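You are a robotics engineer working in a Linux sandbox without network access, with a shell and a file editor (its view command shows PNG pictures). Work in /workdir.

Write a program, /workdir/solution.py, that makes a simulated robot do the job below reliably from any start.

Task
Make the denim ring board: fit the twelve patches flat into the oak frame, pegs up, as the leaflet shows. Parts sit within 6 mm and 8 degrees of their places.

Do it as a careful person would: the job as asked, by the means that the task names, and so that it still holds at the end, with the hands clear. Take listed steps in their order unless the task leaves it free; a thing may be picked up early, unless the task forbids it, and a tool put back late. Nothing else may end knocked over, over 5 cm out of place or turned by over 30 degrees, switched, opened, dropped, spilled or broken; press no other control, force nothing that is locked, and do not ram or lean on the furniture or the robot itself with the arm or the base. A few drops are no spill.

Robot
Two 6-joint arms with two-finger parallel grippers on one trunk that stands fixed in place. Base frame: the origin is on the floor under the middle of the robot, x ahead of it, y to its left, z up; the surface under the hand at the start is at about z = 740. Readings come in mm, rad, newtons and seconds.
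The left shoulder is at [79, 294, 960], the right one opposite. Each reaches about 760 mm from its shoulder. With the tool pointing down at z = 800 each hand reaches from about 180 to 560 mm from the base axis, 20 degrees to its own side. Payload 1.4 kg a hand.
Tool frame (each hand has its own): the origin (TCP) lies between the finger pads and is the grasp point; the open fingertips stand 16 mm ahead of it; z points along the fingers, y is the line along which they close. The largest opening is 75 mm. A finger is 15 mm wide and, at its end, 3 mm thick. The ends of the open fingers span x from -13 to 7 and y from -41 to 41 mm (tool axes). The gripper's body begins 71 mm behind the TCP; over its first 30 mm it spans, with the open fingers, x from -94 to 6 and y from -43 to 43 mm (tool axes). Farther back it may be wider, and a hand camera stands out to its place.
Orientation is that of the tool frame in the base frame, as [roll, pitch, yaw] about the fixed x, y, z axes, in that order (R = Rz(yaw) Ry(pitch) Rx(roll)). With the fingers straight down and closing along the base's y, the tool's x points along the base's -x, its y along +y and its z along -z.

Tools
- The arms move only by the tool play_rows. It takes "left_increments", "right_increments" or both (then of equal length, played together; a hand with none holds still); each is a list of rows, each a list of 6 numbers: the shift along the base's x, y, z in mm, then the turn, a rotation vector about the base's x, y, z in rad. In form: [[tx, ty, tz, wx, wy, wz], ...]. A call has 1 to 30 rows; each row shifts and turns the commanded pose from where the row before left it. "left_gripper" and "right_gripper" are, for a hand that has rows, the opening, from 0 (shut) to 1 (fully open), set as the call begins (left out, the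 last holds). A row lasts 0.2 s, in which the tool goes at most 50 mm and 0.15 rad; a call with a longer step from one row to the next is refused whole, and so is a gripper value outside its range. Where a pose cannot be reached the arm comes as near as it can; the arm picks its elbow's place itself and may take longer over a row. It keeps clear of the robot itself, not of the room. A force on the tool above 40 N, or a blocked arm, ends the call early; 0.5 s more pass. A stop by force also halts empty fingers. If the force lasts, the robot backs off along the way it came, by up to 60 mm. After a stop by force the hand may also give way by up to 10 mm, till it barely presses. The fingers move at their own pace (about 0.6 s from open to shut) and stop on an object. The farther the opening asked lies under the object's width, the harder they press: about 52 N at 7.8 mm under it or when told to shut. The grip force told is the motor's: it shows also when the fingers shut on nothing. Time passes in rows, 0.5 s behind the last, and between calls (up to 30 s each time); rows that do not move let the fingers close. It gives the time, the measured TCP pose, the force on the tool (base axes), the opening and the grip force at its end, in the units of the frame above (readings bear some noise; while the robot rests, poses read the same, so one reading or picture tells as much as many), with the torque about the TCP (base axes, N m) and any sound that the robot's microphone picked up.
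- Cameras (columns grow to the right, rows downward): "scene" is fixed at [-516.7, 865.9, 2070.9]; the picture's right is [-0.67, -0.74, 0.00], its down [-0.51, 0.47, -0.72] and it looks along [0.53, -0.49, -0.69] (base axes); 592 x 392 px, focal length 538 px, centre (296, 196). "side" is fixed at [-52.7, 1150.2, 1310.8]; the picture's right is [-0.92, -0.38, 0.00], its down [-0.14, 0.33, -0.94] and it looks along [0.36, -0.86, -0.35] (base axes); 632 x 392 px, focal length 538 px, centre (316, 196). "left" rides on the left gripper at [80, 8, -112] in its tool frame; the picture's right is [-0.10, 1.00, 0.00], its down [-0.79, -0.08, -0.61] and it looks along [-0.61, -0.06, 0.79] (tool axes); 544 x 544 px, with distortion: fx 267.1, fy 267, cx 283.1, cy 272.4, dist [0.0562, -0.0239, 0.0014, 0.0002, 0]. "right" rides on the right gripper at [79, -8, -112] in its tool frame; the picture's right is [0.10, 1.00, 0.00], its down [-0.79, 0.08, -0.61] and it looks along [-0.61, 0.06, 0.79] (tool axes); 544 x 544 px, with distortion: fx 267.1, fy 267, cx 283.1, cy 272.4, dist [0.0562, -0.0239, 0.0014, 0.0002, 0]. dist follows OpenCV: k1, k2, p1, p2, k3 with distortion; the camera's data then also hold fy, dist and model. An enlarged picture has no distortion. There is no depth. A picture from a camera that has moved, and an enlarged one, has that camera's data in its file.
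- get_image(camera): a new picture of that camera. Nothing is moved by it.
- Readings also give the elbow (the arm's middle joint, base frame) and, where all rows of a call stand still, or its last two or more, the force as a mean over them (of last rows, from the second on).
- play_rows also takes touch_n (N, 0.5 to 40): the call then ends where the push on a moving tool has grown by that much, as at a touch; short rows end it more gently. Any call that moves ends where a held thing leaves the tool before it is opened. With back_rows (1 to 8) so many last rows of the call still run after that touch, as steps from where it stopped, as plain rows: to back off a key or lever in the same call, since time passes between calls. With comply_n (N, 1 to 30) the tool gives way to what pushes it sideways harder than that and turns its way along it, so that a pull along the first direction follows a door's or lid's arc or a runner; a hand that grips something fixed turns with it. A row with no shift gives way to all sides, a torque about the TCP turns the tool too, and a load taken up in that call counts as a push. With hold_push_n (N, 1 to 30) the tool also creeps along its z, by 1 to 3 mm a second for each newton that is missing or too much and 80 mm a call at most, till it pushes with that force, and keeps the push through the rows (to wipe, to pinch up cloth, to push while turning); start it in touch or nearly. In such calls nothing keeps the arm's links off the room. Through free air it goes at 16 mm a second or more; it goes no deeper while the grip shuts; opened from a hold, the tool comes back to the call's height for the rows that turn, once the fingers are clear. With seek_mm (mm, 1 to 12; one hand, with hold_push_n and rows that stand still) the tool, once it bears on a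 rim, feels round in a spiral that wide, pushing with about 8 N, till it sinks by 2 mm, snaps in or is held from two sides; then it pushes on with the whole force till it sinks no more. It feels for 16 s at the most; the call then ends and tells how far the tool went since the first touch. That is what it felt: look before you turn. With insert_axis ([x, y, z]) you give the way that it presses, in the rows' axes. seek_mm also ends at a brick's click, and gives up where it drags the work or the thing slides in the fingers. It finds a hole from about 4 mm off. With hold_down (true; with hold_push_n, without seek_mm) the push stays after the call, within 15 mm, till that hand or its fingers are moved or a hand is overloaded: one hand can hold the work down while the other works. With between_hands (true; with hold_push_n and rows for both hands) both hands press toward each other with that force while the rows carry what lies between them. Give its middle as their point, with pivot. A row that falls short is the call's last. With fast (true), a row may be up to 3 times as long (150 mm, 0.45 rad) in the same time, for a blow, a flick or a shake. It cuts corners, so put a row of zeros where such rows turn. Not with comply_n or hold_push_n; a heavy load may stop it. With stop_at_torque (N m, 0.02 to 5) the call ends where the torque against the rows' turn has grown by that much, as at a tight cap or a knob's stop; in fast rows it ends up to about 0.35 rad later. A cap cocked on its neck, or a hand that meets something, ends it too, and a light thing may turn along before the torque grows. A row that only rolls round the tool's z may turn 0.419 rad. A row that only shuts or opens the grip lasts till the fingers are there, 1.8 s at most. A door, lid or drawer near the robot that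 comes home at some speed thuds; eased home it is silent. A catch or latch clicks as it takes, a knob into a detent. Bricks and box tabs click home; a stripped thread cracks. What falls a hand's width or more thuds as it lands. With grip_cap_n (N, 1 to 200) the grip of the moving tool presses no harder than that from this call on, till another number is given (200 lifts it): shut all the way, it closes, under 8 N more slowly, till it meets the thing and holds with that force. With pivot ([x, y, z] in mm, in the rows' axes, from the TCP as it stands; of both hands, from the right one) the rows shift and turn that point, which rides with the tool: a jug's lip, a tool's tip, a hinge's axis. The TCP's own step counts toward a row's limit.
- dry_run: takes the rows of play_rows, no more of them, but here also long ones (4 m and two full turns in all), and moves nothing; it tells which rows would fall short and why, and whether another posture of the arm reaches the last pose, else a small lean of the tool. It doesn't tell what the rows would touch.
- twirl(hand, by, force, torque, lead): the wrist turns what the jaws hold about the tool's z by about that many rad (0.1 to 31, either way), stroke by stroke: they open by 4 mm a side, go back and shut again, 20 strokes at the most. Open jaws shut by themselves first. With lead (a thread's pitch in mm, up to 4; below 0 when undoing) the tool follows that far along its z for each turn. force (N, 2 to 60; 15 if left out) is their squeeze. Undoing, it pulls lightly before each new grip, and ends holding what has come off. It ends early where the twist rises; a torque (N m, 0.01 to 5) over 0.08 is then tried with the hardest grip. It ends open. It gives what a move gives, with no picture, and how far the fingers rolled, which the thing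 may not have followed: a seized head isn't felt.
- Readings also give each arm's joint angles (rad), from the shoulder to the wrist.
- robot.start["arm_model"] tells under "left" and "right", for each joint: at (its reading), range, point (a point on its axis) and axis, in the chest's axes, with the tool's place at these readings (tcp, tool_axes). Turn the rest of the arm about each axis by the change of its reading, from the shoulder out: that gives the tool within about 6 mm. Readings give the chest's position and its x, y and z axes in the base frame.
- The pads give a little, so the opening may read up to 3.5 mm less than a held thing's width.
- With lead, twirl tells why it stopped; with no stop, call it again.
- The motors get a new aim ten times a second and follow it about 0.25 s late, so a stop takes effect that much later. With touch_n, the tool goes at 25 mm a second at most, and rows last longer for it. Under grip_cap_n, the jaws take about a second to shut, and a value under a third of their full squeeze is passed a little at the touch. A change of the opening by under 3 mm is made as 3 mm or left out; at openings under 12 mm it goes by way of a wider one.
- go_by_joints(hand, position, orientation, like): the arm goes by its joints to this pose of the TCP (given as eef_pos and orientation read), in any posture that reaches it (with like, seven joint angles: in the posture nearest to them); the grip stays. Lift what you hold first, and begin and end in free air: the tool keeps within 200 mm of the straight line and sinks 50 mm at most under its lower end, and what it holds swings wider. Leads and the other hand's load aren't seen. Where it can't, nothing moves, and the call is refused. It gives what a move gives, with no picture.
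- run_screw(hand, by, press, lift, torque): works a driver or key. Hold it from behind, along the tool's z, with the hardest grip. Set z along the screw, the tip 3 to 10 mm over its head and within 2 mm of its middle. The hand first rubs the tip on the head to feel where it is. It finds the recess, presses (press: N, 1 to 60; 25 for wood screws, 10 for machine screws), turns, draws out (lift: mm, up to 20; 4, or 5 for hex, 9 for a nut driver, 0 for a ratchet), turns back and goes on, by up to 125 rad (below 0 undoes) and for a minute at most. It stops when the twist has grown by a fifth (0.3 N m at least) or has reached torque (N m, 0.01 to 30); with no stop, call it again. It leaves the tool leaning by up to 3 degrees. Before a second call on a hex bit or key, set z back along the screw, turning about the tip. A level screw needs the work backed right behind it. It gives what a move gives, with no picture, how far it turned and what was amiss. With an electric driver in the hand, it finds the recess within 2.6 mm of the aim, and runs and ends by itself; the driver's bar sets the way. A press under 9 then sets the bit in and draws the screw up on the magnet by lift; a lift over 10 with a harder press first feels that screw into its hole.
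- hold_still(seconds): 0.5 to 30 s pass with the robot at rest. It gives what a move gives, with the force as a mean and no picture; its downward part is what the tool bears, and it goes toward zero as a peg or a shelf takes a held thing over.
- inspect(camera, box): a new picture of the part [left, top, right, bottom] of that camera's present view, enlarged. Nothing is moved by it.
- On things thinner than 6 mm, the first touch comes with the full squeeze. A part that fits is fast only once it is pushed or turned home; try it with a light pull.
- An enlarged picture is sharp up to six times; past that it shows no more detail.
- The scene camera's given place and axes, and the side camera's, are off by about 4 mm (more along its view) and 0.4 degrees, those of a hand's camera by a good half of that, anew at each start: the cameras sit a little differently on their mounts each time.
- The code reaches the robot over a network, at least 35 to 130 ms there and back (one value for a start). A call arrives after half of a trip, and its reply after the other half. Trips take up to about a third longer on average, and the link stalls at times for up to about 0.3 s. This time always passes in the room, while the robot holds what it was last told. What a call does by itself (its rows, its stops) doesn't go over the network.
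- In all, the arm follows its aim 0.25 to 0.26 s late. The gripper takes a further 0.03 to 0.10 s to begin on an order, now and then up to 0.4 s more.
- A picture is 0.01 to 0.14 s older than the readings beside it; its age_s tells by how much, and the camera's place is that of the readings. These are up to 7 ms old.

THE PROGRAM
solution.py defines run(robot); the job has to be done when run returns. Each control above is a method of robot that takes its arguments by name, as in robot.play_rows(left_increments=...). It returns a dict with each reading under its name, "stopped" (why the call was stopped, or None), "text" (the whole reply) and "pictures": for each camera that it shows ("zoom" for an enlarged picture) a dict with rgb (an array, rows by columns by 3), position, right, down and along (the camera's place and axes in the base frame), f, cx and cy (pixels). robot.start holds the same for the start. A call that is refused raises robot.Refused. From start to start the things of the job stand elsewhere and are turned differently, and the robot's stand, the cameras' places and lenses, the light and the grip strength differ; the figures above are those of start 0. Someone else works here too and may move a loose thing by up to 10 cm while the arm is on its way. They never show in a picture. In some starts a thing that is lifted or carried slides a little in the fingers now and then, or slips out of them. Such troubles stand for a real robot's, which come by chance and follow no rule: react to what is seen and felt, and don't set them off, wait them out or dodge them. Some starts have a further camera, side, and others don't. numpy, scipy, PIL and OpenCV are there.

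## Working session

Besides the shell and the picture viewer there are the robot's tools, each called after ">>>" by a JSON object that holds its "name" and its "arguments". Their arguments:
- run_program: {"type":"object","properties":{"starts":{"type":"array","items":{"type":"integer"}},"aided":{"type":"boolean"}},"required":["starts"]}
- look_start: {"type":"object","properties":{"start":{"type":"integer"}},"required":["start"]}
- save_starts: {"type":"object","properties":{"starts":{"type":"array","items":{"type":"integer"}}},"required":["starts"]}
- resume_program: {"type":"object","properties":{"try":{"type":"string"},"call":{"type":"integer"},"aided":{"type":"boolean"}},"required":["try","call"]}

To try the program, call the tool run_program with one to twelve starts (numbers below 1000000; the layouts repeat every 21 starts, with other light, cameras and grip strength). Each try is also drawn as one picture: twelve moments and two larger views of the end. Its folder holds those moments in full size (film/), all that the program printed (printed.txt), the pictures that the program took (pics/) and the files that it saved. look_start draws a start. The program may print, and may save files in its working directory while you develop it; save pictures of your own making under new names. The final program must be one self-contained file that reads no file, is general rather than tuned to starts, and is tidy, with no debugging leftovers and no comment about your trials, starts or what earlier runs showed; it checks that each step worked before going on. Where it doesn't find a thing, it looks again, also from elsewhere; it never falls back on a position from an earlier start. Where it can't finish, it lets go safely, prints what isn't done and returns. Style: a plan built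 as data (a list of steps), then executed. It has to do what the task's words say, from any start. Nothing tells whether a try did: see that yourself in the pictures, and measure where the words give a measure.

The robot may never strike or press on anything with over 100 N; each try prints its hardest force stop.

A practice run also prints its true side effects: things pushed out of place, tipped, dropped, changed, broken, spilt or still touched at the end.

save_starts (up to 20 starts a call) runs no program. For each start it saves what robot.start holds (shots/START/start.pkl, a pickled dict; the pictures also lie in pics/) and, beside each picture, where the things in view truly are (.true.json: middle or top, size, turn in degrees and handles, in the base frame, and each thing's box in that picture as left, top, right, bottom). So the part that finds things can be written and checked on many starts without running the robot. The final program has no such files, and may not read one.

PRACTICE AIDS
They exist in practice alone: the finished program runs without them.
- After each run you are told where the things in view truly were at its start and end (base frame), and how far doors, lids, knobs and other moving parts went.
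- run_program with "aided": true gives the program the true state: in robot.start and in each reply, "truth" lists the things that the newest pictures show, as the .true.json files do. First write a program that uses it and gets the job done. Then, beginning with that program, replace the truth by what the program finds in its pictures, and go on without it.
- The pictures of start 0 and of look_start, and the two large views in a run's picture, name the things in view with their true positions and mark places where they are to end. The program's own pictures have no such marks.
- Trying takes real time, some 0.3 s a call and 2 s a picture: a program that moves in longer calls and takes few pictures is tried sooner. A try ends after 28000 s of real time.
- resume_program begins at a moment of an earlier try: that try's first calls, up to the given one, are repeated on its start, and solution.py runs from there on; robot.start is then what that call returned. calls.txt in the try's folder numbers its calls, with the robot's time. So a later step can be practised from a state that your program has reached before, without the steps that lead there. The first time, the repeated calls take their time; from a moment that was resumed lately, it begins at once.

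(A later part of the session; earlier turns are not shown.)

View /workdir/tmp/scene_0.png

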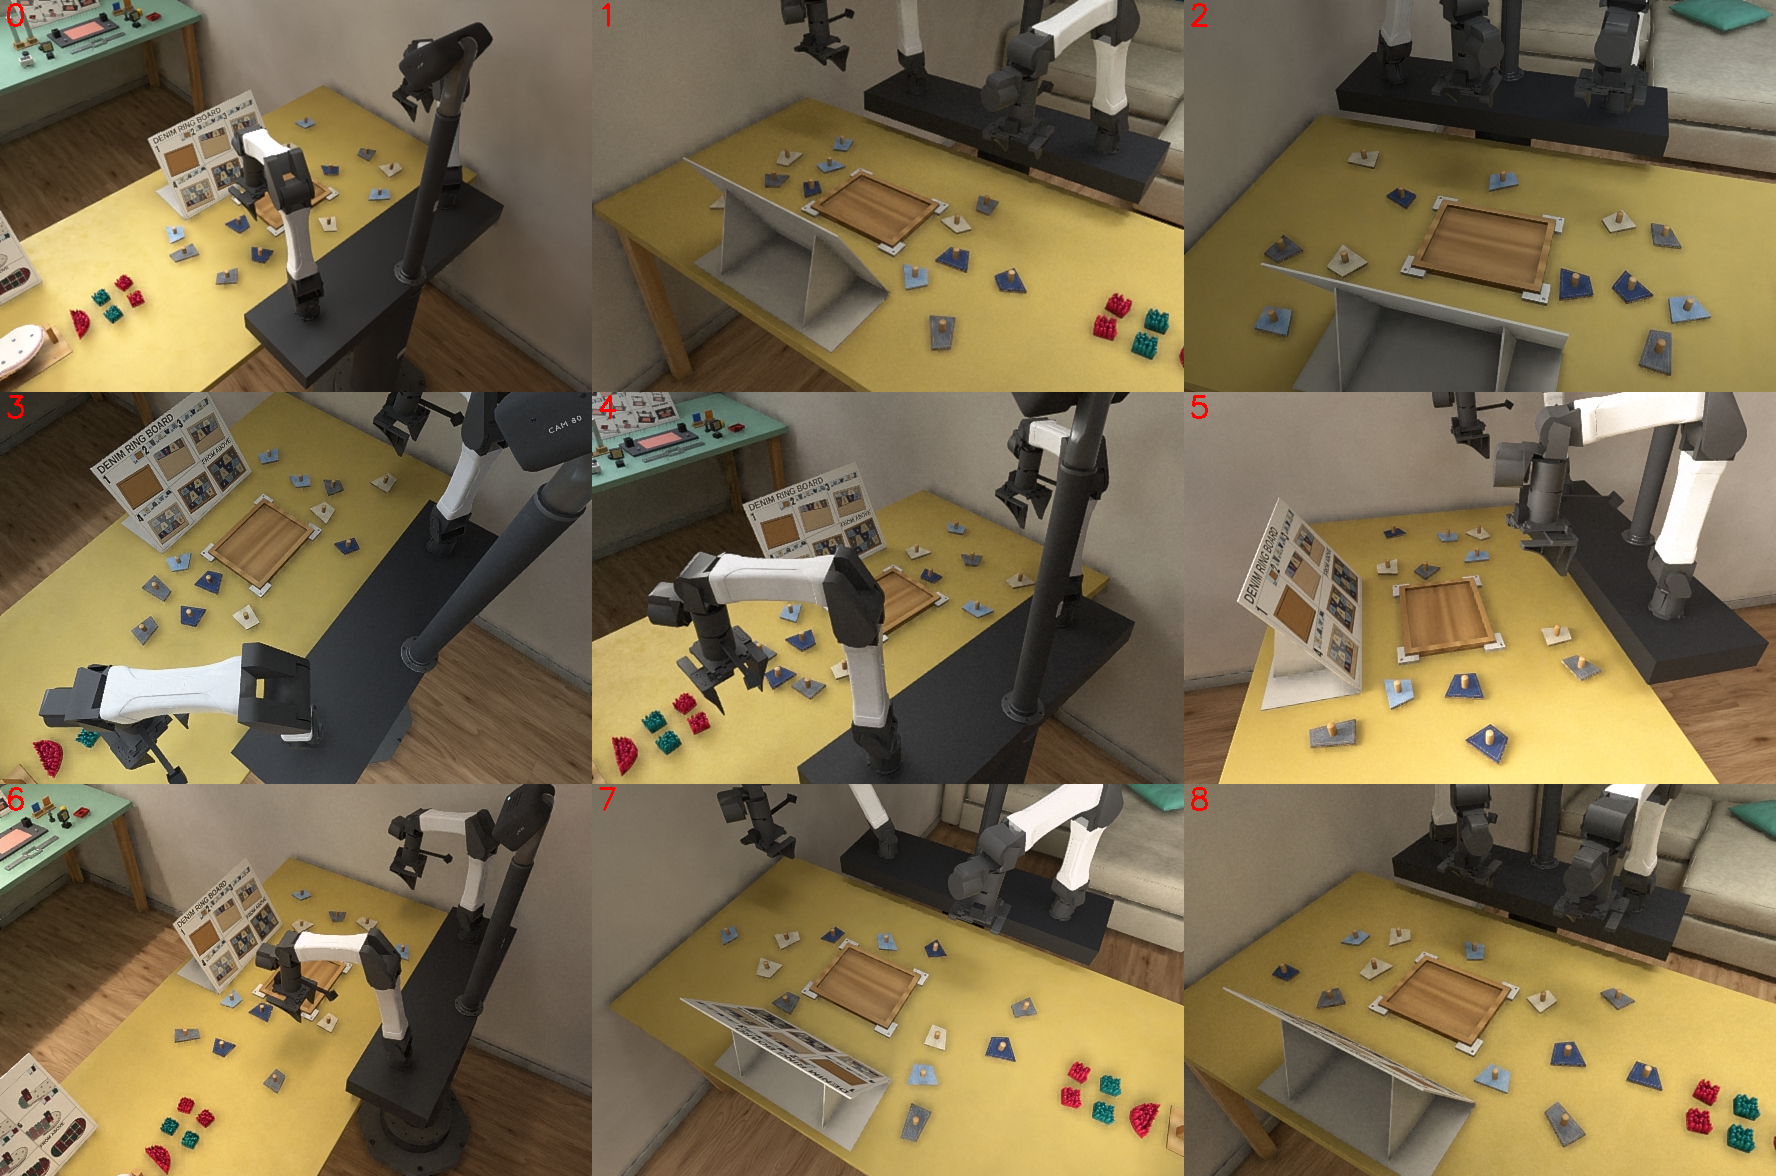

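View /workdir/tmp/left_0.png

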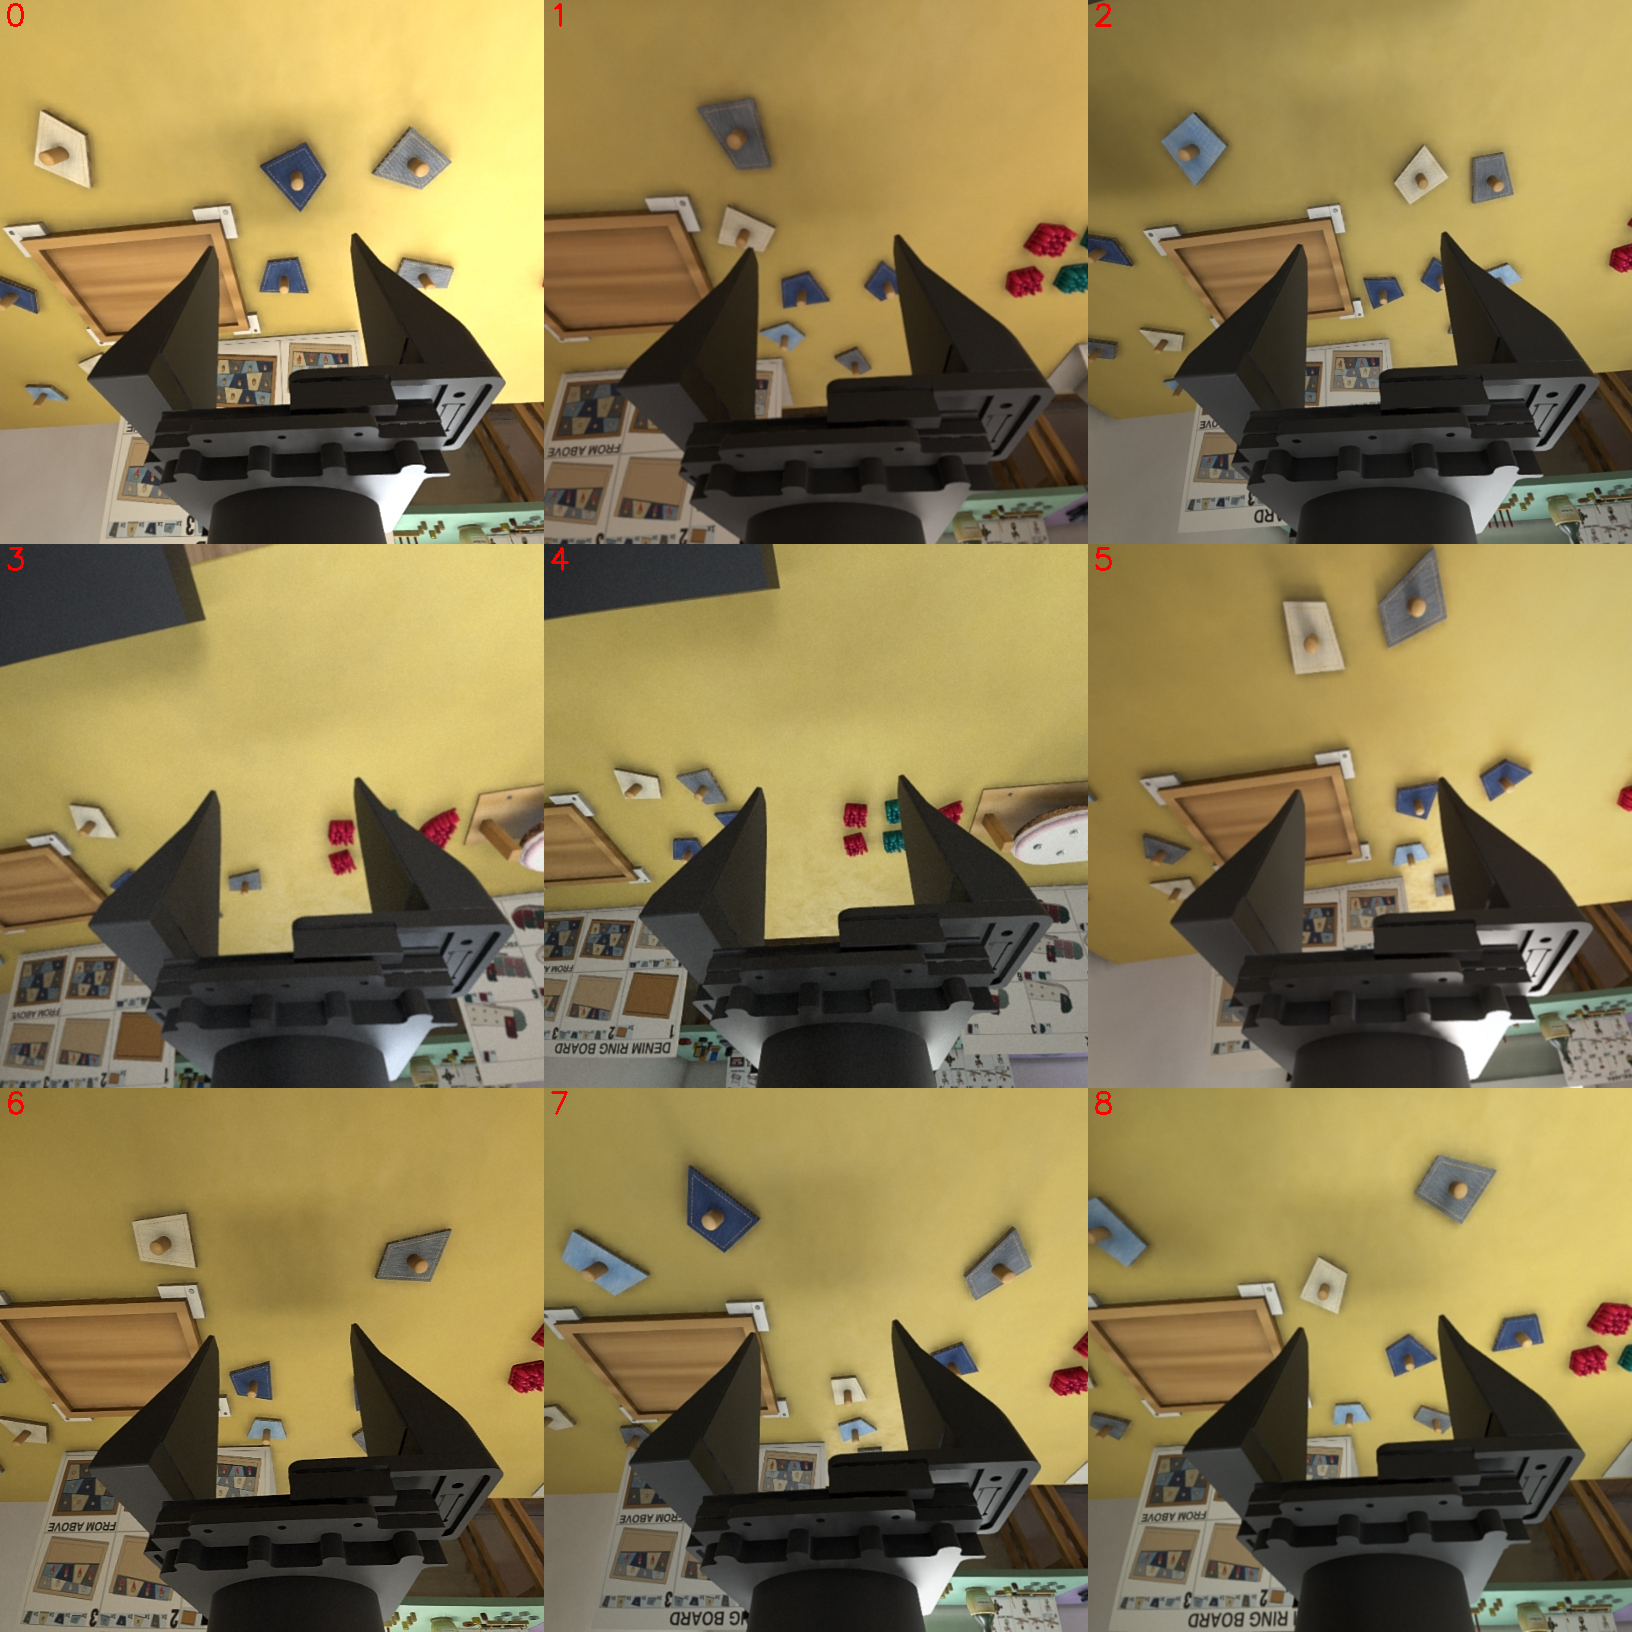

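View /workdir/tmp/side_0.png

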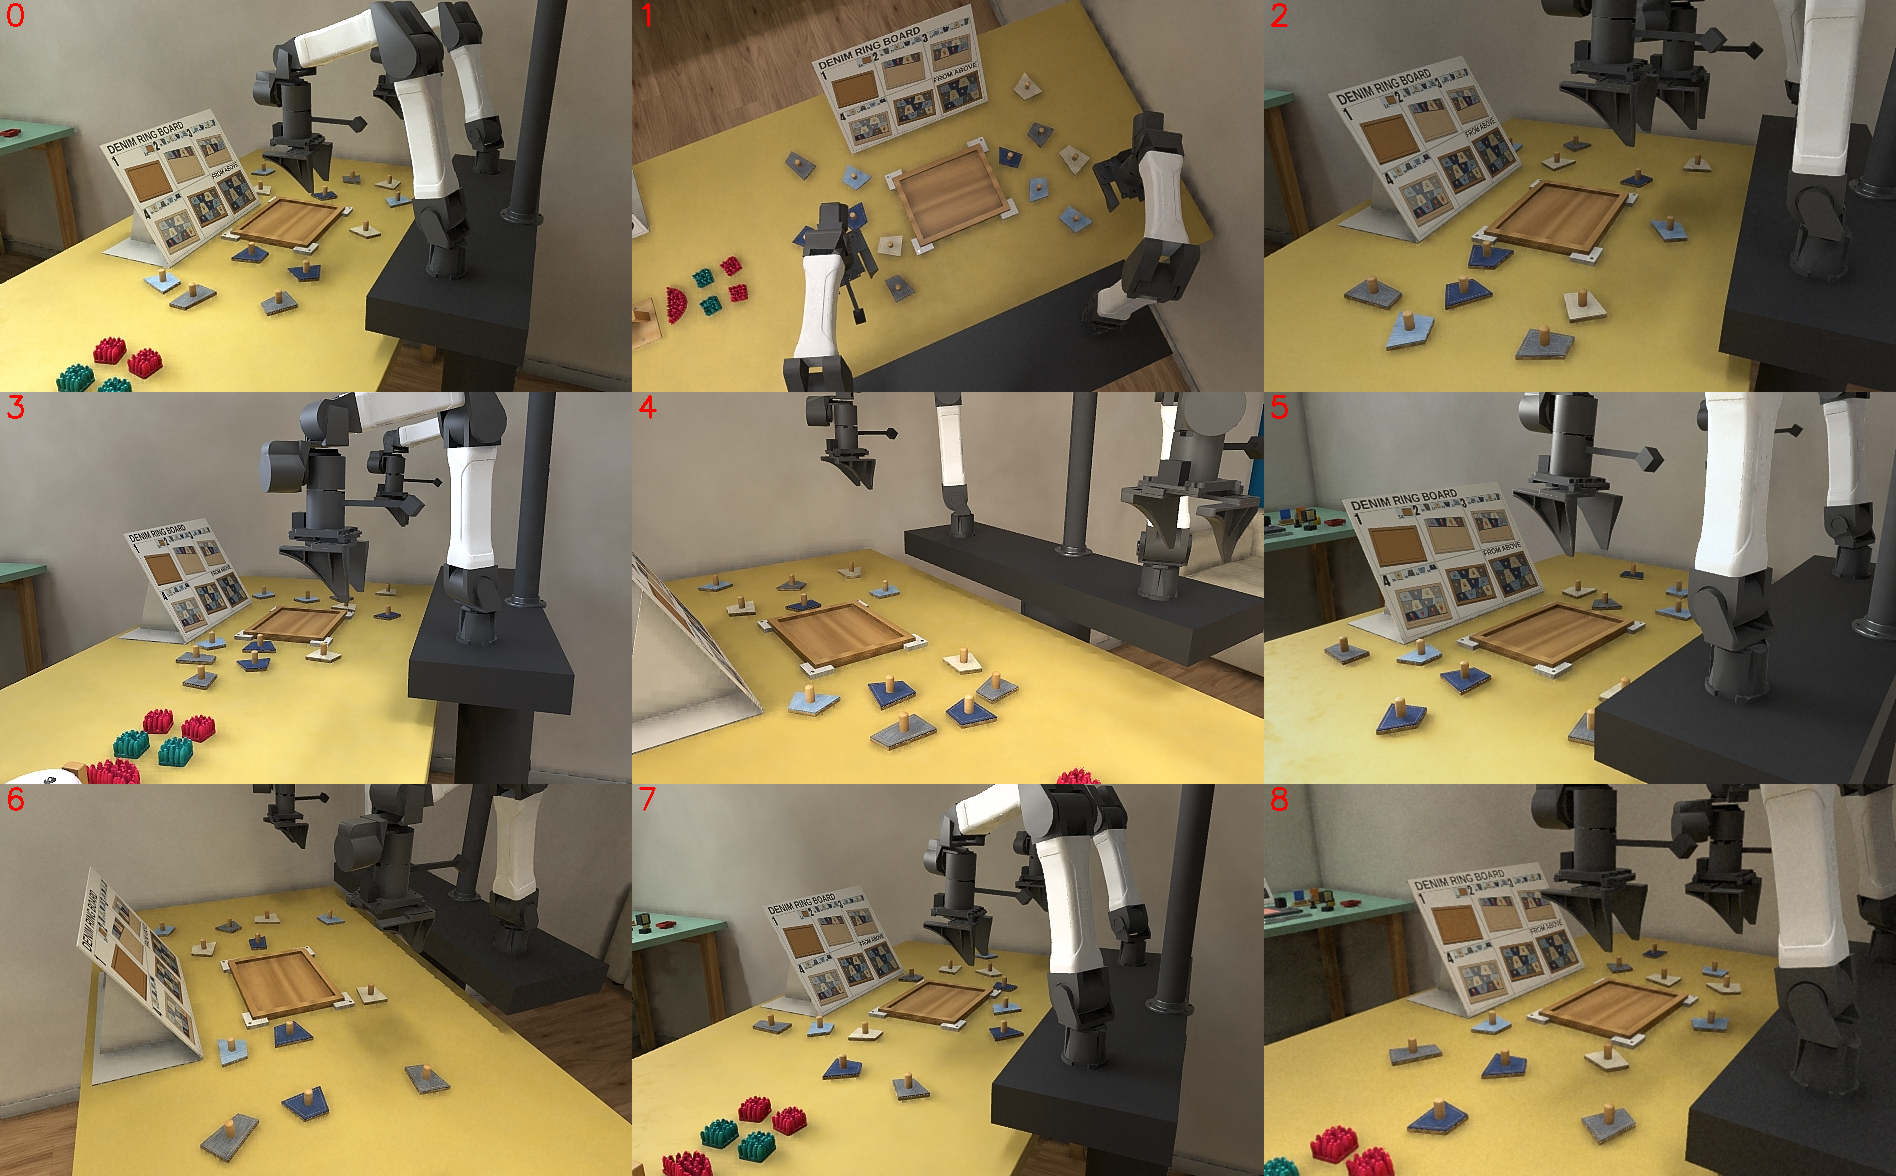

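```bash
cd /workdir; cat > solution.py <<'E'
import numpy as np
from PIL import Image
def run(robot):
    print(robot.start.keys())
    print([m for m in dir(robot) if not m.startswith('_')])
    def save(r,name):
        for k,p in r['pictures'].items():
            Image.fromarray(p['rgb']).save(f'{name}_{k}.png')
            print(name,k,{kk:(vv if kk!='rgb' else vv.shape) for kk,vv in p.items()})
    r=robot.inspect(camera='side',box=[170,0,370,160]); save(r,'a'); print(r['text'])
    r=robot.inspect(camera='side',box=[290,55,360,120]); save(r,'b')
    r=robot.inspect(camera='side',box=[240,120,400,260]); save(r,'c')
    # tilt the left hand toward the leaflet
    r=robot.play_rows(left_increments=[[2,-30,2,0,-0.06,0]]*10); print(r['text']); save(r,'d')
    r=robot.get_image(camera='left'); save(r,'e'); print(r['text'])
    r=robot.inspect(camera='left',box=[100,50,450,400]); save(r,'f')
    r=robot.play_rows(left_increments=[[8,0,-4,0,-0.03,0]]*10); print(r['text']); save(r,'g')
    r=robot.get_image(camera='left'); save(r,'h')
    r=robot.inspect(camera='left',box=[100,50,450,300]); save(r,'i')
    print(r.get('truth'))
E
```

```text
(no output)
```

>>> {"name": "run_program", "arguments": {"starts": [1], "aided": true}}

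```text
start 1: the program ran to its end; ended at 7 s after 9 calls; force stops 0; side effects: none; picture: runs/002_start1/film.png
truly, at the start (base frame, mm): dark denim patch middle [544.0, -309.0, 758.0], turned 47.0 degrees; pale denim patch middle [659.0, 107.0, 758.0], turned -146.0 degrees; grey denim patch middle [579.0, -421.0, 758.0], turned -59.0 degrees; cream denim patch middle [445.0, 82.0, 758.0], turned 147.0 degrees; grey denim patch middle [752.0, 239.0, 758.0], turned 126.0 degrees; cream denim patch middle [473.0, -477.0, 758.0], turned -70.0 degrees; dark denim patch middle [551.0, 145.0, 758.0], turned -78.0 degrees; pale denim patch middle [310.0, -401.0, 758.0], turned 26.0 degrees; pale denim patch middle [427.0, -346.0, 758.0], turned 160.0 degrees; dark denim patch middle [548.0, 278.0, 758.0], turned 46.0 degrees; cream denim patch middle [720.0, -449.0, 758.0], turned 20.0 degrees; grey denim patch middle [332.0, 101.0, 758.0], turned 96.0 degrees; red square mop pad middle [480.0, 495.0, 753.0], turned -100.0 degrees; oak frame middle [510.0, -120.0, 749.0], turned -90.0 degrees; red square mop pad middle [555.0, 492.0, 753.0], turned -76.0 degrees
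truly, at the end (base frame, mm): dark denim patch middle [544.0, -309.0, 758.0], turned 47.0 degrees; pale denim patch middle [659.0, 107.0, 758.0], turned -146.0 degrees; grey denim patch middle [579.0, -421.0, 758.0], turned -59.0 degrees; cream denim patch middle [445.0, 82.0, 758.0], turned 147.0 degrees; grey denim patch middle [752.0, 239.0, 758.0], turned 126.0 degrees; cream denim patch middle [473.0, -477.0, 758.0], turned -70.0 degrees; dark denim patch middle [551.0, 145.0, 758.0], turned -78.0 degrees; pale denim patch middle [310.0, -401.0, 758.0], turned 26.0 degrees; pale denim patch middle [427.0, -346.0, 758.0], turned 160.0 degrees; dark denim patch middle [548.0, 278.0, 758.0], turned 46.0 degrees; cream denim patch middle [720.0, -449.0, 758.0], turned 20.0 degrees; grey denim patch middle [332.0, 101.0, 758.0], turned 96.0 degrees; oak frame middle [510.0, -120.0, 749.0], turned -90.0 degrees; leaflet middle [824.0, -120.0, 873.0], turned -90.0 degrees
 0.9975, -0.0668, -0.0218]), 'f': 267.1, 'cx': 283.1, 'cy': 272.4, 'fy': 267.0, 'dist': array([ 0.0562, -0.0239,  0.0014,  0.0002,  0.    ]), 'model': 'radial', 'age_s': 0.021, 'rgb': (544, 544, 3)}
i zoom {'position': array([ 308.3, -108.3,  945.6]), 'right': array([0.0681, 0.9954, 0.0679]), 'down': array([ 0.0173, -0.0692,  0.9975]), 'along': array([ 0.9975, -0.0667, -0.0219]), 'f': 423.4, 'cx': 284.2, 'cy': 422.3, 'age_s': 0.049, 'rgb': (544, 544, 3)}
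[{'name': 'dark denim patch', 'centre': [544.0, -309.0, 758.0], 'size': [69.0, 47.0, 37.0], 'yaw': 47.0, 'tilt': 0, 'foot_top_z': [740.0, 777.0]}, {'name': 'pale denim patch', 'centre': [659.0, 107.0, 758.0], 'size': [77.0, 54.0, 37.0], 'yaw': -146.0, 'tilt': 0, 'foot_top_z': [740.0, 777.0]}, {'name': 'grey denim patch', 'centre': [579.0, -421.0, 758.0], 'size': [71.0, 58.0, 37.0], 'yaw': -59.0, 'tilt': 0, 'foot_top_z': [740.0, 777.0]}, {'name': 'cream denim patch', 'centre': [445.0, 82.0, 758.0], 'size': [57.0, 63.0, 37.0], 'yaw': 147.0, 'tilt': 0, 'foot_top_z': [740.0, 777.0]}, {'name': 'grey denim patch', 'centre': [752.0, 239.0, 758.0], 'size': [53.0, 84.0, 37.0], 'yaw': 126.0, 'tilt': 0, 'foot_top_z': [740.0, 777.0]}, {'name': 'cream denim patch', 'centre': [473.0, -477.0, 758.0], 'size': [69.0, 76.0, 37.0], 'yaw': -70.0, 'tilt': 0, 'foot_top_z': [740.0, 777.0]}, {'name': 'dark denim patch', 'centre': [551.0, 145.0, 758.0], 'size': [79.0, 67.0, 37.0], 'yaw': -78.0, 'tilt': 0, 'foot_top_z': [740.0, 777.0]}, {'name': 'pale denim patch', 'centre': [310.0, -401.0, 758.0], 'size': [77.0, 56.0, 37.0], 'yaw': 26.0, 'tilt': 0, 'foot_top_z': [740.0, 777.0]}, {'name': 'pale denim patch', 'centre': [427.0, -346.0, 758.0], 'size': [67.0, 52.0, 37.0], 'yaw': 160.0, 'tilt': 0, 'foot_top_z': [740.0, 777.0]}, {'name': 'dark denim patch', 'centre': [548.0, 278.0, 758.0], 'size': [75.0, 56.0, 37.0], 'yaw': 46.0, 'tilt': 0, 'foot_top_z': [740.0, 777.0]}, {'name': 'cream denim patch', 'centre': [720.0, -449.0, 758.0], 'size': [79.0, 62.0, 37.0], 'yaw': 20.0, 'tilt': 0, 'foot_top_z': [740.0, 777.0]}, {'name': 'grey denim patch', 'centre': [332.0, 101.0, 758.0], 'size': [57.0, 65.0, 37.0], 'yaw': 96.0, 'tilt': 0, 'foot_top_z': [740.0, 777.0]}, {'name': 'oak frame', 'centre': [510.0, -120.0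, 749.0], 'size': [264.0, 208.0, 18.0], 'yaw': -90.0, 'tilt': 0, 'foot_top_z': [740.0, 758.0]}, {'name': 'leaflet', 'centre': [824.0, -120.0, 873.0], 'size': [420.0, 193.0, 265.0], 'yaw': -90.0, 'tilt': 0, 'foot_top_z': [740.0, 1005.0]}]
```

```bash
cd /workdir; ls -R runs/002_start1; cat runs/002_start1/calls.txt; head -c 6000 runs/002_start1/printed.txt
```

```text
runs/002_start1:
a_zoom.png
b_zoom.png
c_zoom.png
calls.txt
e_left.png
f_zoom.png
film
film.png
h_left.png
i_zoom.png
pics
printed.txt
solution.py

runs/002_start1/film:
00_0s.png
01_0s.png
02_0s.png
03_7s.png
04_7s.png
05_7s.png
06_7s.png
07_7s.png
08_7s.png
09_7s.png
10_7s.png
11_7s.png

runs/002_start1/pics:
000_left.json
000_left.png
000_right.json
000_right.png
000_scene.json
000_scene.png
000_side.json
000_side.png
001_zoom.json
001_zoom.png
002_zoom.json
002_zoom.png
003_zoom.json
003_zoom.png
005_left.json
005_left.png
006_zoom.json
006_zoom.png
009_left.json
009_left.png
010_zoom.json
010_zoom.png
1 0.1 s inspect
2 0.3 s inspect
3 0.7 s inspect
4 3.4 s play_rows
5 3.5 s get_image
6 3.8 s inspect
7 6.5 s play_rows
8 6.6 s get_image
9 6.8 s inspect
dict_keys(['stopped', 'text', 't', 'left_eef_pos', 'left_orientation', 'left_contact_force', 'left_ft_torque', 'left_grip_width', 'left_gripper_force', 'left_joint angles', 'left_elbow', 'right_eef_pos', 'right_orientation', 'right_contact_force', 'right_ft_torque', 'right_grip_width', 'right_gripper_force', 'right_joint angles', 'right_elbow', 'chest position', 'chest axes', 'truth', 'pictures', 'arm_model'])
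['Refused', 'start']
a zoom {'position': array([ 133.5,   48.1, 2165.6]), 'right': array([-0.3901, -0.9208,  0.    ]), 'down': array([-0.8857,  0.3752, -0.2735]), 'along': array([ 0.2518, -0.1067, -0.9619]), 'f': 1319.3, 'cx': 428.7, 'cy': 480.2, 'age_s': 0.104, 'rgb': (392, 632, 3)}
2.45 times; it has an f, cx and cy of its own
b zoom {'position': array([ 133.5,   48.1, 2165.6]), 'right': array([-0.3901, -0.9208,  0.    ]), 'down': array([-0.8857,  0.3752, -0.2735]), 'along': array([ 0.2518, -0.1067, -0.9619]), 'f': 3247.6, 'cx': 261.7, 'cy': 850.3, 'age_s': 0.049, 'rgb': (392, 632, 3)}
c zoom {'position': array([ 133.5,   48.1, 2165.6]), 'right': array([-0.3901, -0.9208,  0.    ]), 'down': array([-0.8857,  0.3752, -0.2735]), 'along': array([ 0.2518, -0.1067, -0.9619]), 'f': 1507.8, 'cx': 304.8, 'cy': 212.8, 'age_s': 0.071, 'rgb': (392, 632, 3)}
t: 3.4
left_eef_pos: [369.2, -114.2, 978.6]
left_orientation: [-3.131, 0.595, 3.136]
left_contact_force: [-5.0, 9.3, -4.2]
left_ft_torque: [-0.02, 0.03, -0.04]
left_grip_width: 75.0
left_gripper_force: 0.1
left_joint angles: [1.021, 0.841, 0.0, 0.668, 1.279, 2.063, 0.925]
left_elbow: [173.0, 114.8, 1135.9]
right_eef_pos: [268.2, -458.3, 982.7]
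right_orientation: [-3.126, -0.002, 3.14]
right_contact_force: [-0.4, -0.4, 1.0]
right_ft_torque: [0.01, 0.01, -0.04]
right_grip_width: 75.0
right_gripper_force: 0.1
right_joint angles: [-0.553, 0.089, 0.0, 1.721, 1.323, 1.585, -0.553]
right_elbow: [97.0, -323.0, 1222.9]
left joints allow a turn about the tool's z of: [0.349, -1.047]
chest position: [-0.0, 0.1, 960.0]
chest axes: [[1.0, 0.0, 0.0], [0.0, 1.0, 0.0], [0.0, 0.0, 1.0]]
e left {'position': array([ 240.8, -104.9, 1027.3]), 'right': array([0.0908, 0.9949, 0.0452]), 'down': array([ 0.3077, -0.0712,  0.9488]), 'along': array([ 0.9472, -0.0722, -0.3126]), 'f': 267.1, 'cx': 283.1, 'cy': 272.4, 'fy': 267.0, 'dist': array([ 0.0562, -0.0239,  0.0014,  0.0002,  0.    ]), 'model': 'radial', 'age_s': 0.026, 'rgb': (544, 544, 3)}
taken
f zoom {'position': array([ 240.5, -105.1, 1027.5]), 'right': array([0.0919, 0.9948, 0.0447]), 'down': array([ 0.3076, -0.071 ,  0.9489]), 'along': array([ 0.9471, -0.0734, -0.3125]), 'f': 423.2, 'cx': 284.2, 'cy': 344.4, 'age_s': 0.02, 'rgb': (544, 544, 3)}
t: 6.5
left_eef_pos: [445.2, -117.0, 937.0]
left_orientation: [-3.131, 0.892, -3.14]
left_contact_force: [0.9, -1.5, 0.5]
left_ft_torque: [0.0, 0.06, 0.0]
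left_grip_width: 75.0
left_gripper_force: 0.0
left_joint angles: [0.972, 0.791, 0.0, 1.059, 0.672, 2.262, 0.738]
left_elbow: [177.1, 128.2, 1145.9]
right_eef_pos: [268.2, -458.3, 982.7]
right_orientation: [-3.126, -0.002, 3.14]
right_contact_force: [-0.7, -0.5, 0.4]
right_ft_torque: [0.04, -0.02, 0.0]
right_grip_width: 75.0
right_gripper_force: 0.1
right_joint angles: [-0.553, 0.089, 0.0, 1.721, 1.323, 1.585, -0.553]
right_elbow: [97.0, -323.0, 1222.9]
left joints allow a turn about the tool's z of: [2.793, -1.222]
chest position: [-0.0, 0.1, 960.0]
chest axes: [[1.0, 0.0, 0.0], [0.0, 1.0, 0.0], [0.0, 0.0, 1.0]]
h left {'position': array([ 308.3, -108.3,  945.6]), 'right': array([0.0682, 0.9954, 0.0681]), 'down': array([ 0.0172, -0.0694,  0.9975]), 'along': array([ 0.9975, -0.0668, -0.0218]), 'f': 267.1, 'cx': 283.1, 'cy': 272.4, 'fy': 267.0, 'dist': array([ 0.0562, -0.0239,  0.0014,  0.0002,  0.    ]), 'model': 'radial', 'age_s': 0.021, 'rgb': (544, 544, 3)}
i zoom {'position': array([ 308.3, -108.3,  945.6]), 'right': array([0.0681, 0.9954, 0.0679]), 'down': array([ 0.0173, -0.0692,  0.9975]), 'along': array([ 0.9975, -0.0667, -0.0219]), 'f': 423.4, 'cx': 284.2, 'cy': 422.3, 'age_s': 0.049, 'rgb': (544, 544, 3)}
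[{'name': 'dark denim patch', 'centre': [544.0, -309.0, 758.0], 'size': [69.0, 47.0, 37.0], 'yaw': 47.0, 'tilt': 0, 'foot_top_z': [740.0, 777.0]}, {'name': 'pale denim patch', 'centre': [659.0, 107.0, 758.0], 'size': [77.0, 54.0, 37.0], 'yaw': -146.0, 'tilt': 0, 'foot_top_z': [740.0, 777.0]}, {'name': 'grey denim patch', 'centre': [579.0, -421.0, 758.0], 'size': [71.0, 58.0, 37.0], 'yaw': -59.0, 'tilt': 0, 'foot_top_z': [740.0, 777.0]}, {'name': 'cream denim patch', 'centre': [445.0, 82.0, 758.0], 'size': [57.0, 63.0, 37.0], 'yaw': 147.0, 'tilt': 0, 'foot_top_z': [740.0, 777.0]}, {'name': 'grey denim patch', 'centre': [752.0, 239.0, 758.0], 'size': [53.0, 84.0, 37.0], 'yaw': 126.0, 'tilt': 0, 'foot_top_z': [740.0, 777.0]}, {'name': 'cream denim patch', 'centre': [473.0, -477.0, 758.0], 'size': [69.0, 76.0, 37.0], 'yaw': -70.0, 'tilt': 0, 'foot_top_z': [740.0, 777.0]}, {'name': 'dark denim patch', 'centre': [551.0, 145.0, 758.0], 'size': [79.0, 67.0, 37.0], 'yaw': -78.0, 'tilt': 0, 'foot_top_z': [740.0, 777.0]}, {'name': 'pale denim patch', 'centre': [310.0, -401.0, 758.0], 'size': [77.0, 56.0, 37.0], 'yaw': 26.0, 'tilt': 0, 'foot_top_z': [740.0, 777.0]}, {'name': 'pale denim patch', 'centre': [427.0, -346.0, 758.0], 'size': [67.0, 52.0, 37.0], 'yaw': 160.0, 'tilt': 0, 'foot_top_z': [740.0, 777.0]}, {'name': 'dark denim patch', 'centre': [548.0, 278.0, 758.0], 'size': [75.0, 56.0, 37.0], 'yaw': 46.0, 'tilt': 0, 'foot_top_z': [740.0, 777.0]}, {'name': 'cream denim patch', 'centre': [720.0, -449.0, 758.0], 'size': [79.0, 62.0, 37.0], 'yaw': 20.0, 'tilt': 0, 'foot_top_z': [740.0, 777.0]}, {'name': 'grey denim patch', 'centre': [332.0, 101.0, 758.0], 'size': [57.0, 65.0, 37.0], 'yaw': 96.0, 'tilt': 0, 'foot_top_z': [740.0, 777.0]}, {'name': 'oak frame', 'centre': [510.0, -120.0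, 749.0], 'size': [264.0, 208.0, 18.0], 'yaw': -90.0, 'tilt': 0, 'foot_top_z': [740.0, 758.0]}, {'name': 'leaflet', 'centre': [824.0, -
```

View /workdir/runs/002_start1/film.png

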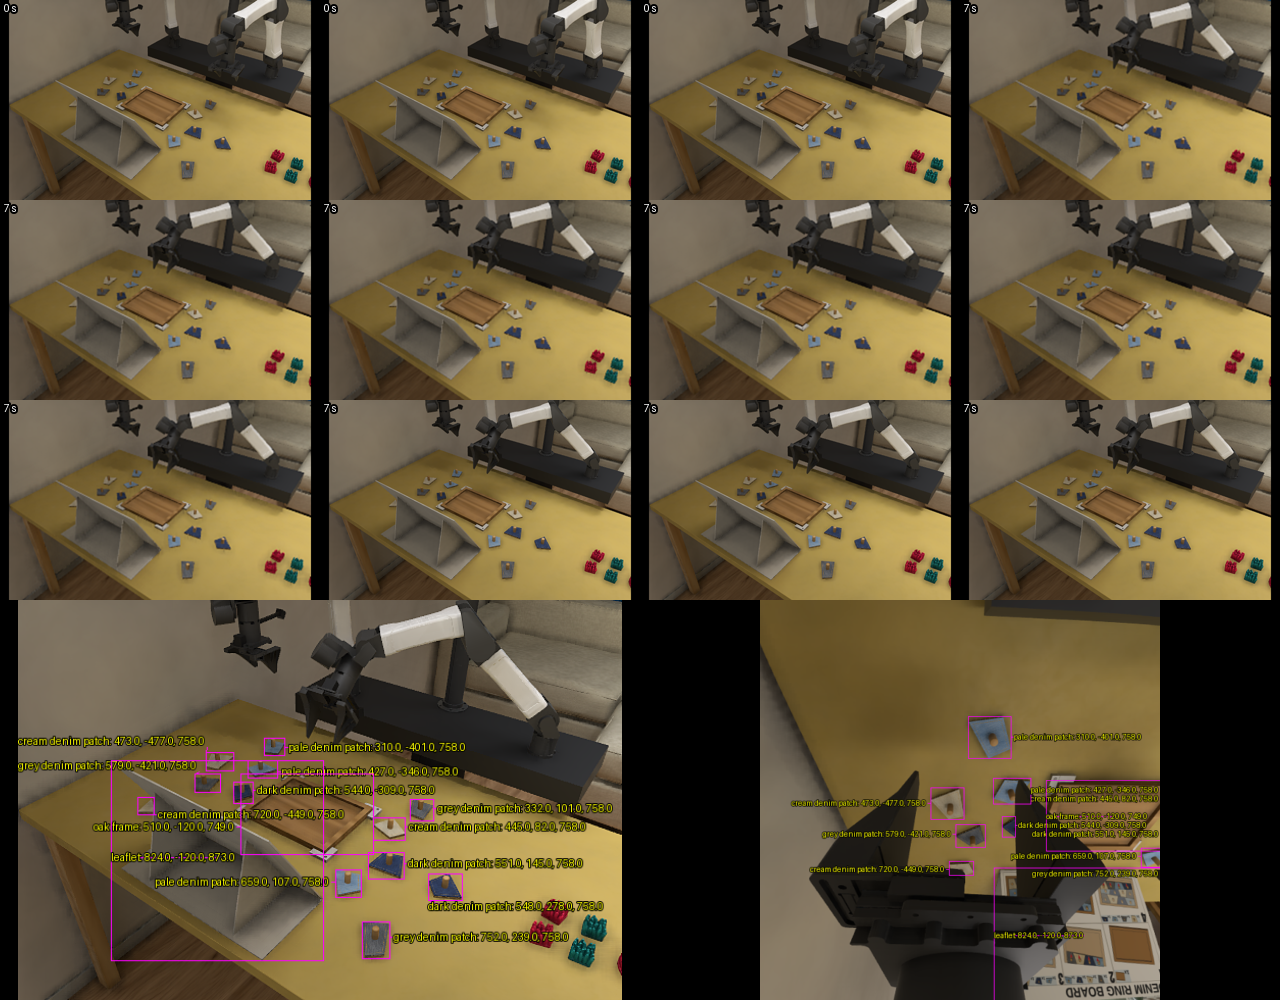

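```bash
cd /workdir/runs/002_start1; python3 -c "
from PIL import Image
a=Image.open('a_zoom.png');b=Image.open('b_zoom.png');c=Image.open('c_zoom.png');f=Image.open('f_zoom.png').rotate(180);i=Image.open('i_zoom.png').rotate(180)
M=Image.new('RGB',(1900,940))
M.paste(a,(0,0));M.paste(b,(634,0));M.paste(c,(1268,0));M.paste(f,(0,394));M.paste(i,(550,394));M.paste(Image.open('h_left.png').rotate(180),(1100,394))
M.save('/workdir/tmp/m.png')"
```

```text
(no output)
```

View /workdir/tmp/m.png

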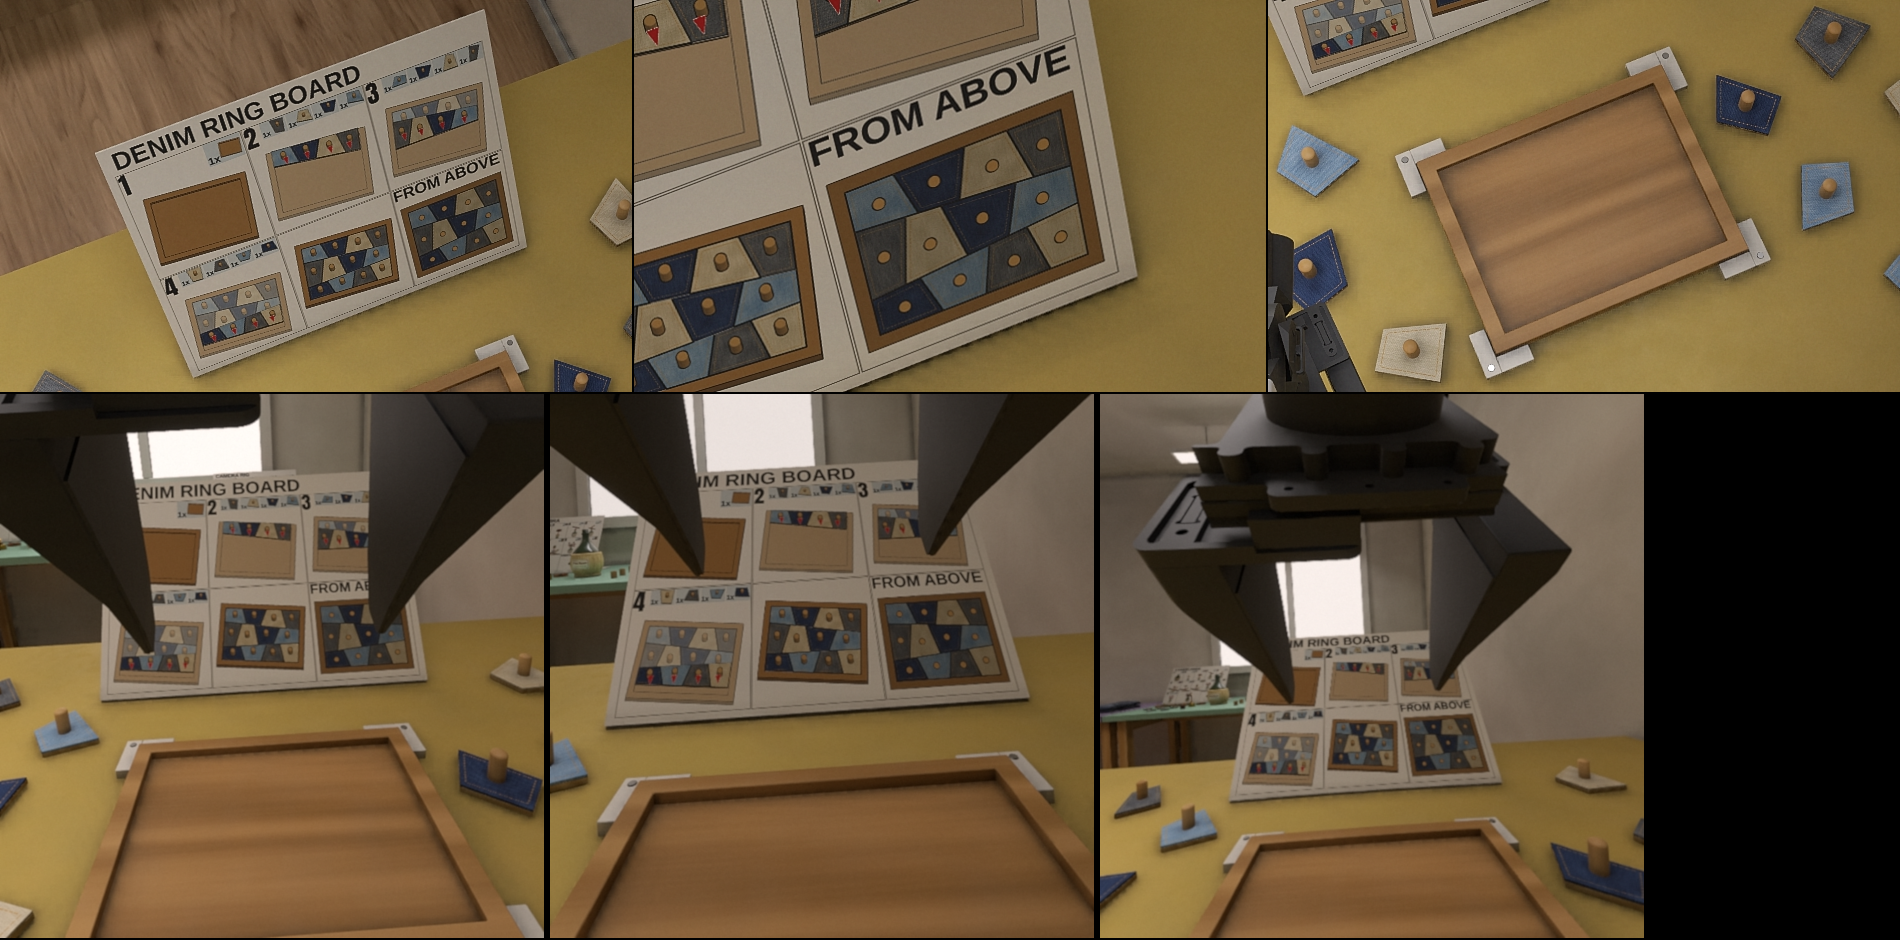

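```bash
cd /workdir; mkdir -p dev; cat > dev/kin0.py <<'E'
import numpy as np, pickle
from scipy.spatial.transform import Rotation as Rot
np.set_printoptions(precision=3,suppress=True,linewidth=160)
def rot(v): return Rot.from_rotvec(v).as_matrix()
def fk(m,q):
    R=np.eye(3);t=np.zeros(3);pts=[];ax=[]
    for a,p,d in zip(m['axis'],m['point'],np.array(q)-m['at']):
        a=np.array(a);p=np.array(p)
        pts.append(R@p+t);ax.append(R@a)
        if np.linalg.norm(a)<.5: continue
        r=rot(a/np.linalg.norm(a)*d)
        t=t+R@(p-r@p);R=R@r
    return R@m['tcp']+t, R@np.array(m['tool_axes']).T, np.array(pts), np.array(ax)
if __name__=='__main__':
  for i in [0,1,5]:
    s=pickle.load(open(f'shots/{i}/start.pkl','rb'))
    for h in ['left','right']:
        m=s['arm_model'][h]
        p,R,pts,ax=fk(m,[0,0,0,0.24,0,np.pi/2,0])
        print(i,h,p);print(R);print(np.c_[pts,ax])
    if i==1:
        print(fk(s['arm_model']['left'],[1.021, 0.841, 0.0, 0.668, 1.279, 2.063, 0.925])[:2],[369.2, -114.2, 978.6])
        print(fk(s['arm_model']['left'],[0.972, 0.791, 0.0, 1.059, 0.672, 2.262, 0.738])[:2],[445.2, -117.0, 937.0])
E
python3 dev/kin0.py
```

```text
0 left [179.857 300.024 739.23 ]
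[[ 0.971  0.     0.238]
 [-0.     1.    -0.   ]
 [-0.238  0.     0.971]]
[[ 60.    300.    -40.9     0.      0.     -1.   ]
 [ 80.02  299.958  -0.     -0.      1.      0.   ]
 [ 80.02  299.958  -0.      0.      0.      0.   ]
 [ 79.981 299.988 263.985  -0.      1.      0.   ]
 [ 79.987 299.988 516.286  -0.      1.     -0.   ]
 [ 59.202 299.976 597.51   -0.971  -0.      0.238]
 [105.959 300.008 622.456  -0.238   0.     -0.971]]
0 right [ 179.8   -300.058  739.273]
[[ 0.971  0.     0.238]
 [-0.     1.    -0.   ]
 [-0.238  0.     0.971]]
[[  60.    -300.     -40.9      0.       0.       1.   ]
 [  80.026 -299.953    0.      -0.       1.       0.   ]
 [  80.026 -299.953    0.       0.       0.       0.   ]
 [  79.957 -300.021  264.024   -0.       1.      -0.   ]
 [  79.914 -299.946  516.27    -0.       1.      -0.   ]
 [  59.173 -300.022  597.599    0.971    0.      -0.238]
 [ 105.912 -299.972  622.44     0.238   -0.       0.971]]
1 left [179.8   300.03  739.101]
[[ 0.971  0.     0.238]
 [-0.     1.     0.   ]
 [-0.238 -0.     0.971]]
[[ 60.    300.    -40.9     0.      0.     -1.   ]
 [ 79.986 300.021   0.     -0.      1.      0.   ]
 [ 79.986 300.021   0.      0.      0.      0.   ]
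 [ 80.    299.974 263.977  -0.      1.      0.   ]
 [ 79.993 300.    516.204  -0.      1.     -0.   ]
 [ 59.216 300.005 597.412  -0.971  -0.      0.238]
 [105.93  300.03  622.383  -0.238  -0.     -0.971]]
1 right [ 179.771 -300.03   739.184]
[[ 0.971  0.     0.238]
 [-0.     1.     0.   ]
 [-0.238 -0.     0.971]]
[[  60.    -300.     -40.9      0.       0.       1.   ]
 [  79.981 -299.99     0.       0.       1.       0.   ]
 [  79.981 -299.99     0.       0.       0.       0.   ]
 [  79.95  -299.964  263.959    0.       1.      -0.   ]
 [  79.866 -299.945  516.273    0.       1.      -0.   ]
 [  59.083 -300.005  597.519    0.971   -0.      -0.238]
 [ 105.85  -299.943  622.444    0.238    0.       0.971]]
(array([ 369.664, -114.078,   19.392]), array([[-0.827,  0.009,  0.562],
       [ 0.002,  1.   , -0.013],
       [-0.562, -0.01 , -0.827]])) [369.2, -114.2, 978.6]
(array([ 445.282, -116.93 ,  -23.007]), array([[-0.627,  0.008,  0.779],
       [-0.   ,  1.   , -0.01 ],
       [-0.779, -0.007, -0.627]])) [445.2, -117.0, 937.0]
5 left [179.824 300.038 739.131]
[[ 0.971 -0.     0.238]
 [ 0.     1.     0.   ]
 [-0.238 -0.     0.971]]
[[ 60.    300.    -40.9     0.      0.     -1.   ]
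 [ 79.974 300.007   0.     -0.      1.      0.   ]
 [ 79.974 300.007   0.      0.      0.      0.   ]
 [ 80.002 299.948 263.973  -0.      1.     -0.   ]
 [ 79.95  299.983 516.185  -0.      1.      0.   ]
 [ 59.116 300.024 597.515  -0.971  -0.      0.238]
 [105.895 300.043 622.378  -0.238  -0.     -0.971]]
5 right [ 179.787 -299.955  739.128]
[[ 0.971 -0.     0.238]
 [ 0.     1.     0.   ]
 [-0.238  0.     0.971]]
[[  60.    -300.     -40.9      0.       0.       1.   ]
 [  79.986 -299.958    0.      -0.       1.       0.   ]
 [  79.986 -299.958    0.       0.       0.       0.   ]
 [  80.016 -299.97   263.998   -0.       1.       0.   ]
 [  80.003 -299.968  516.214   -0.       1.      -0.   ]
 [  59.187 -299.987  597.502    0.971    0.      -0.238]
 [ 105.923 -300.004  622.398    0.238    0.       0.971]]
```

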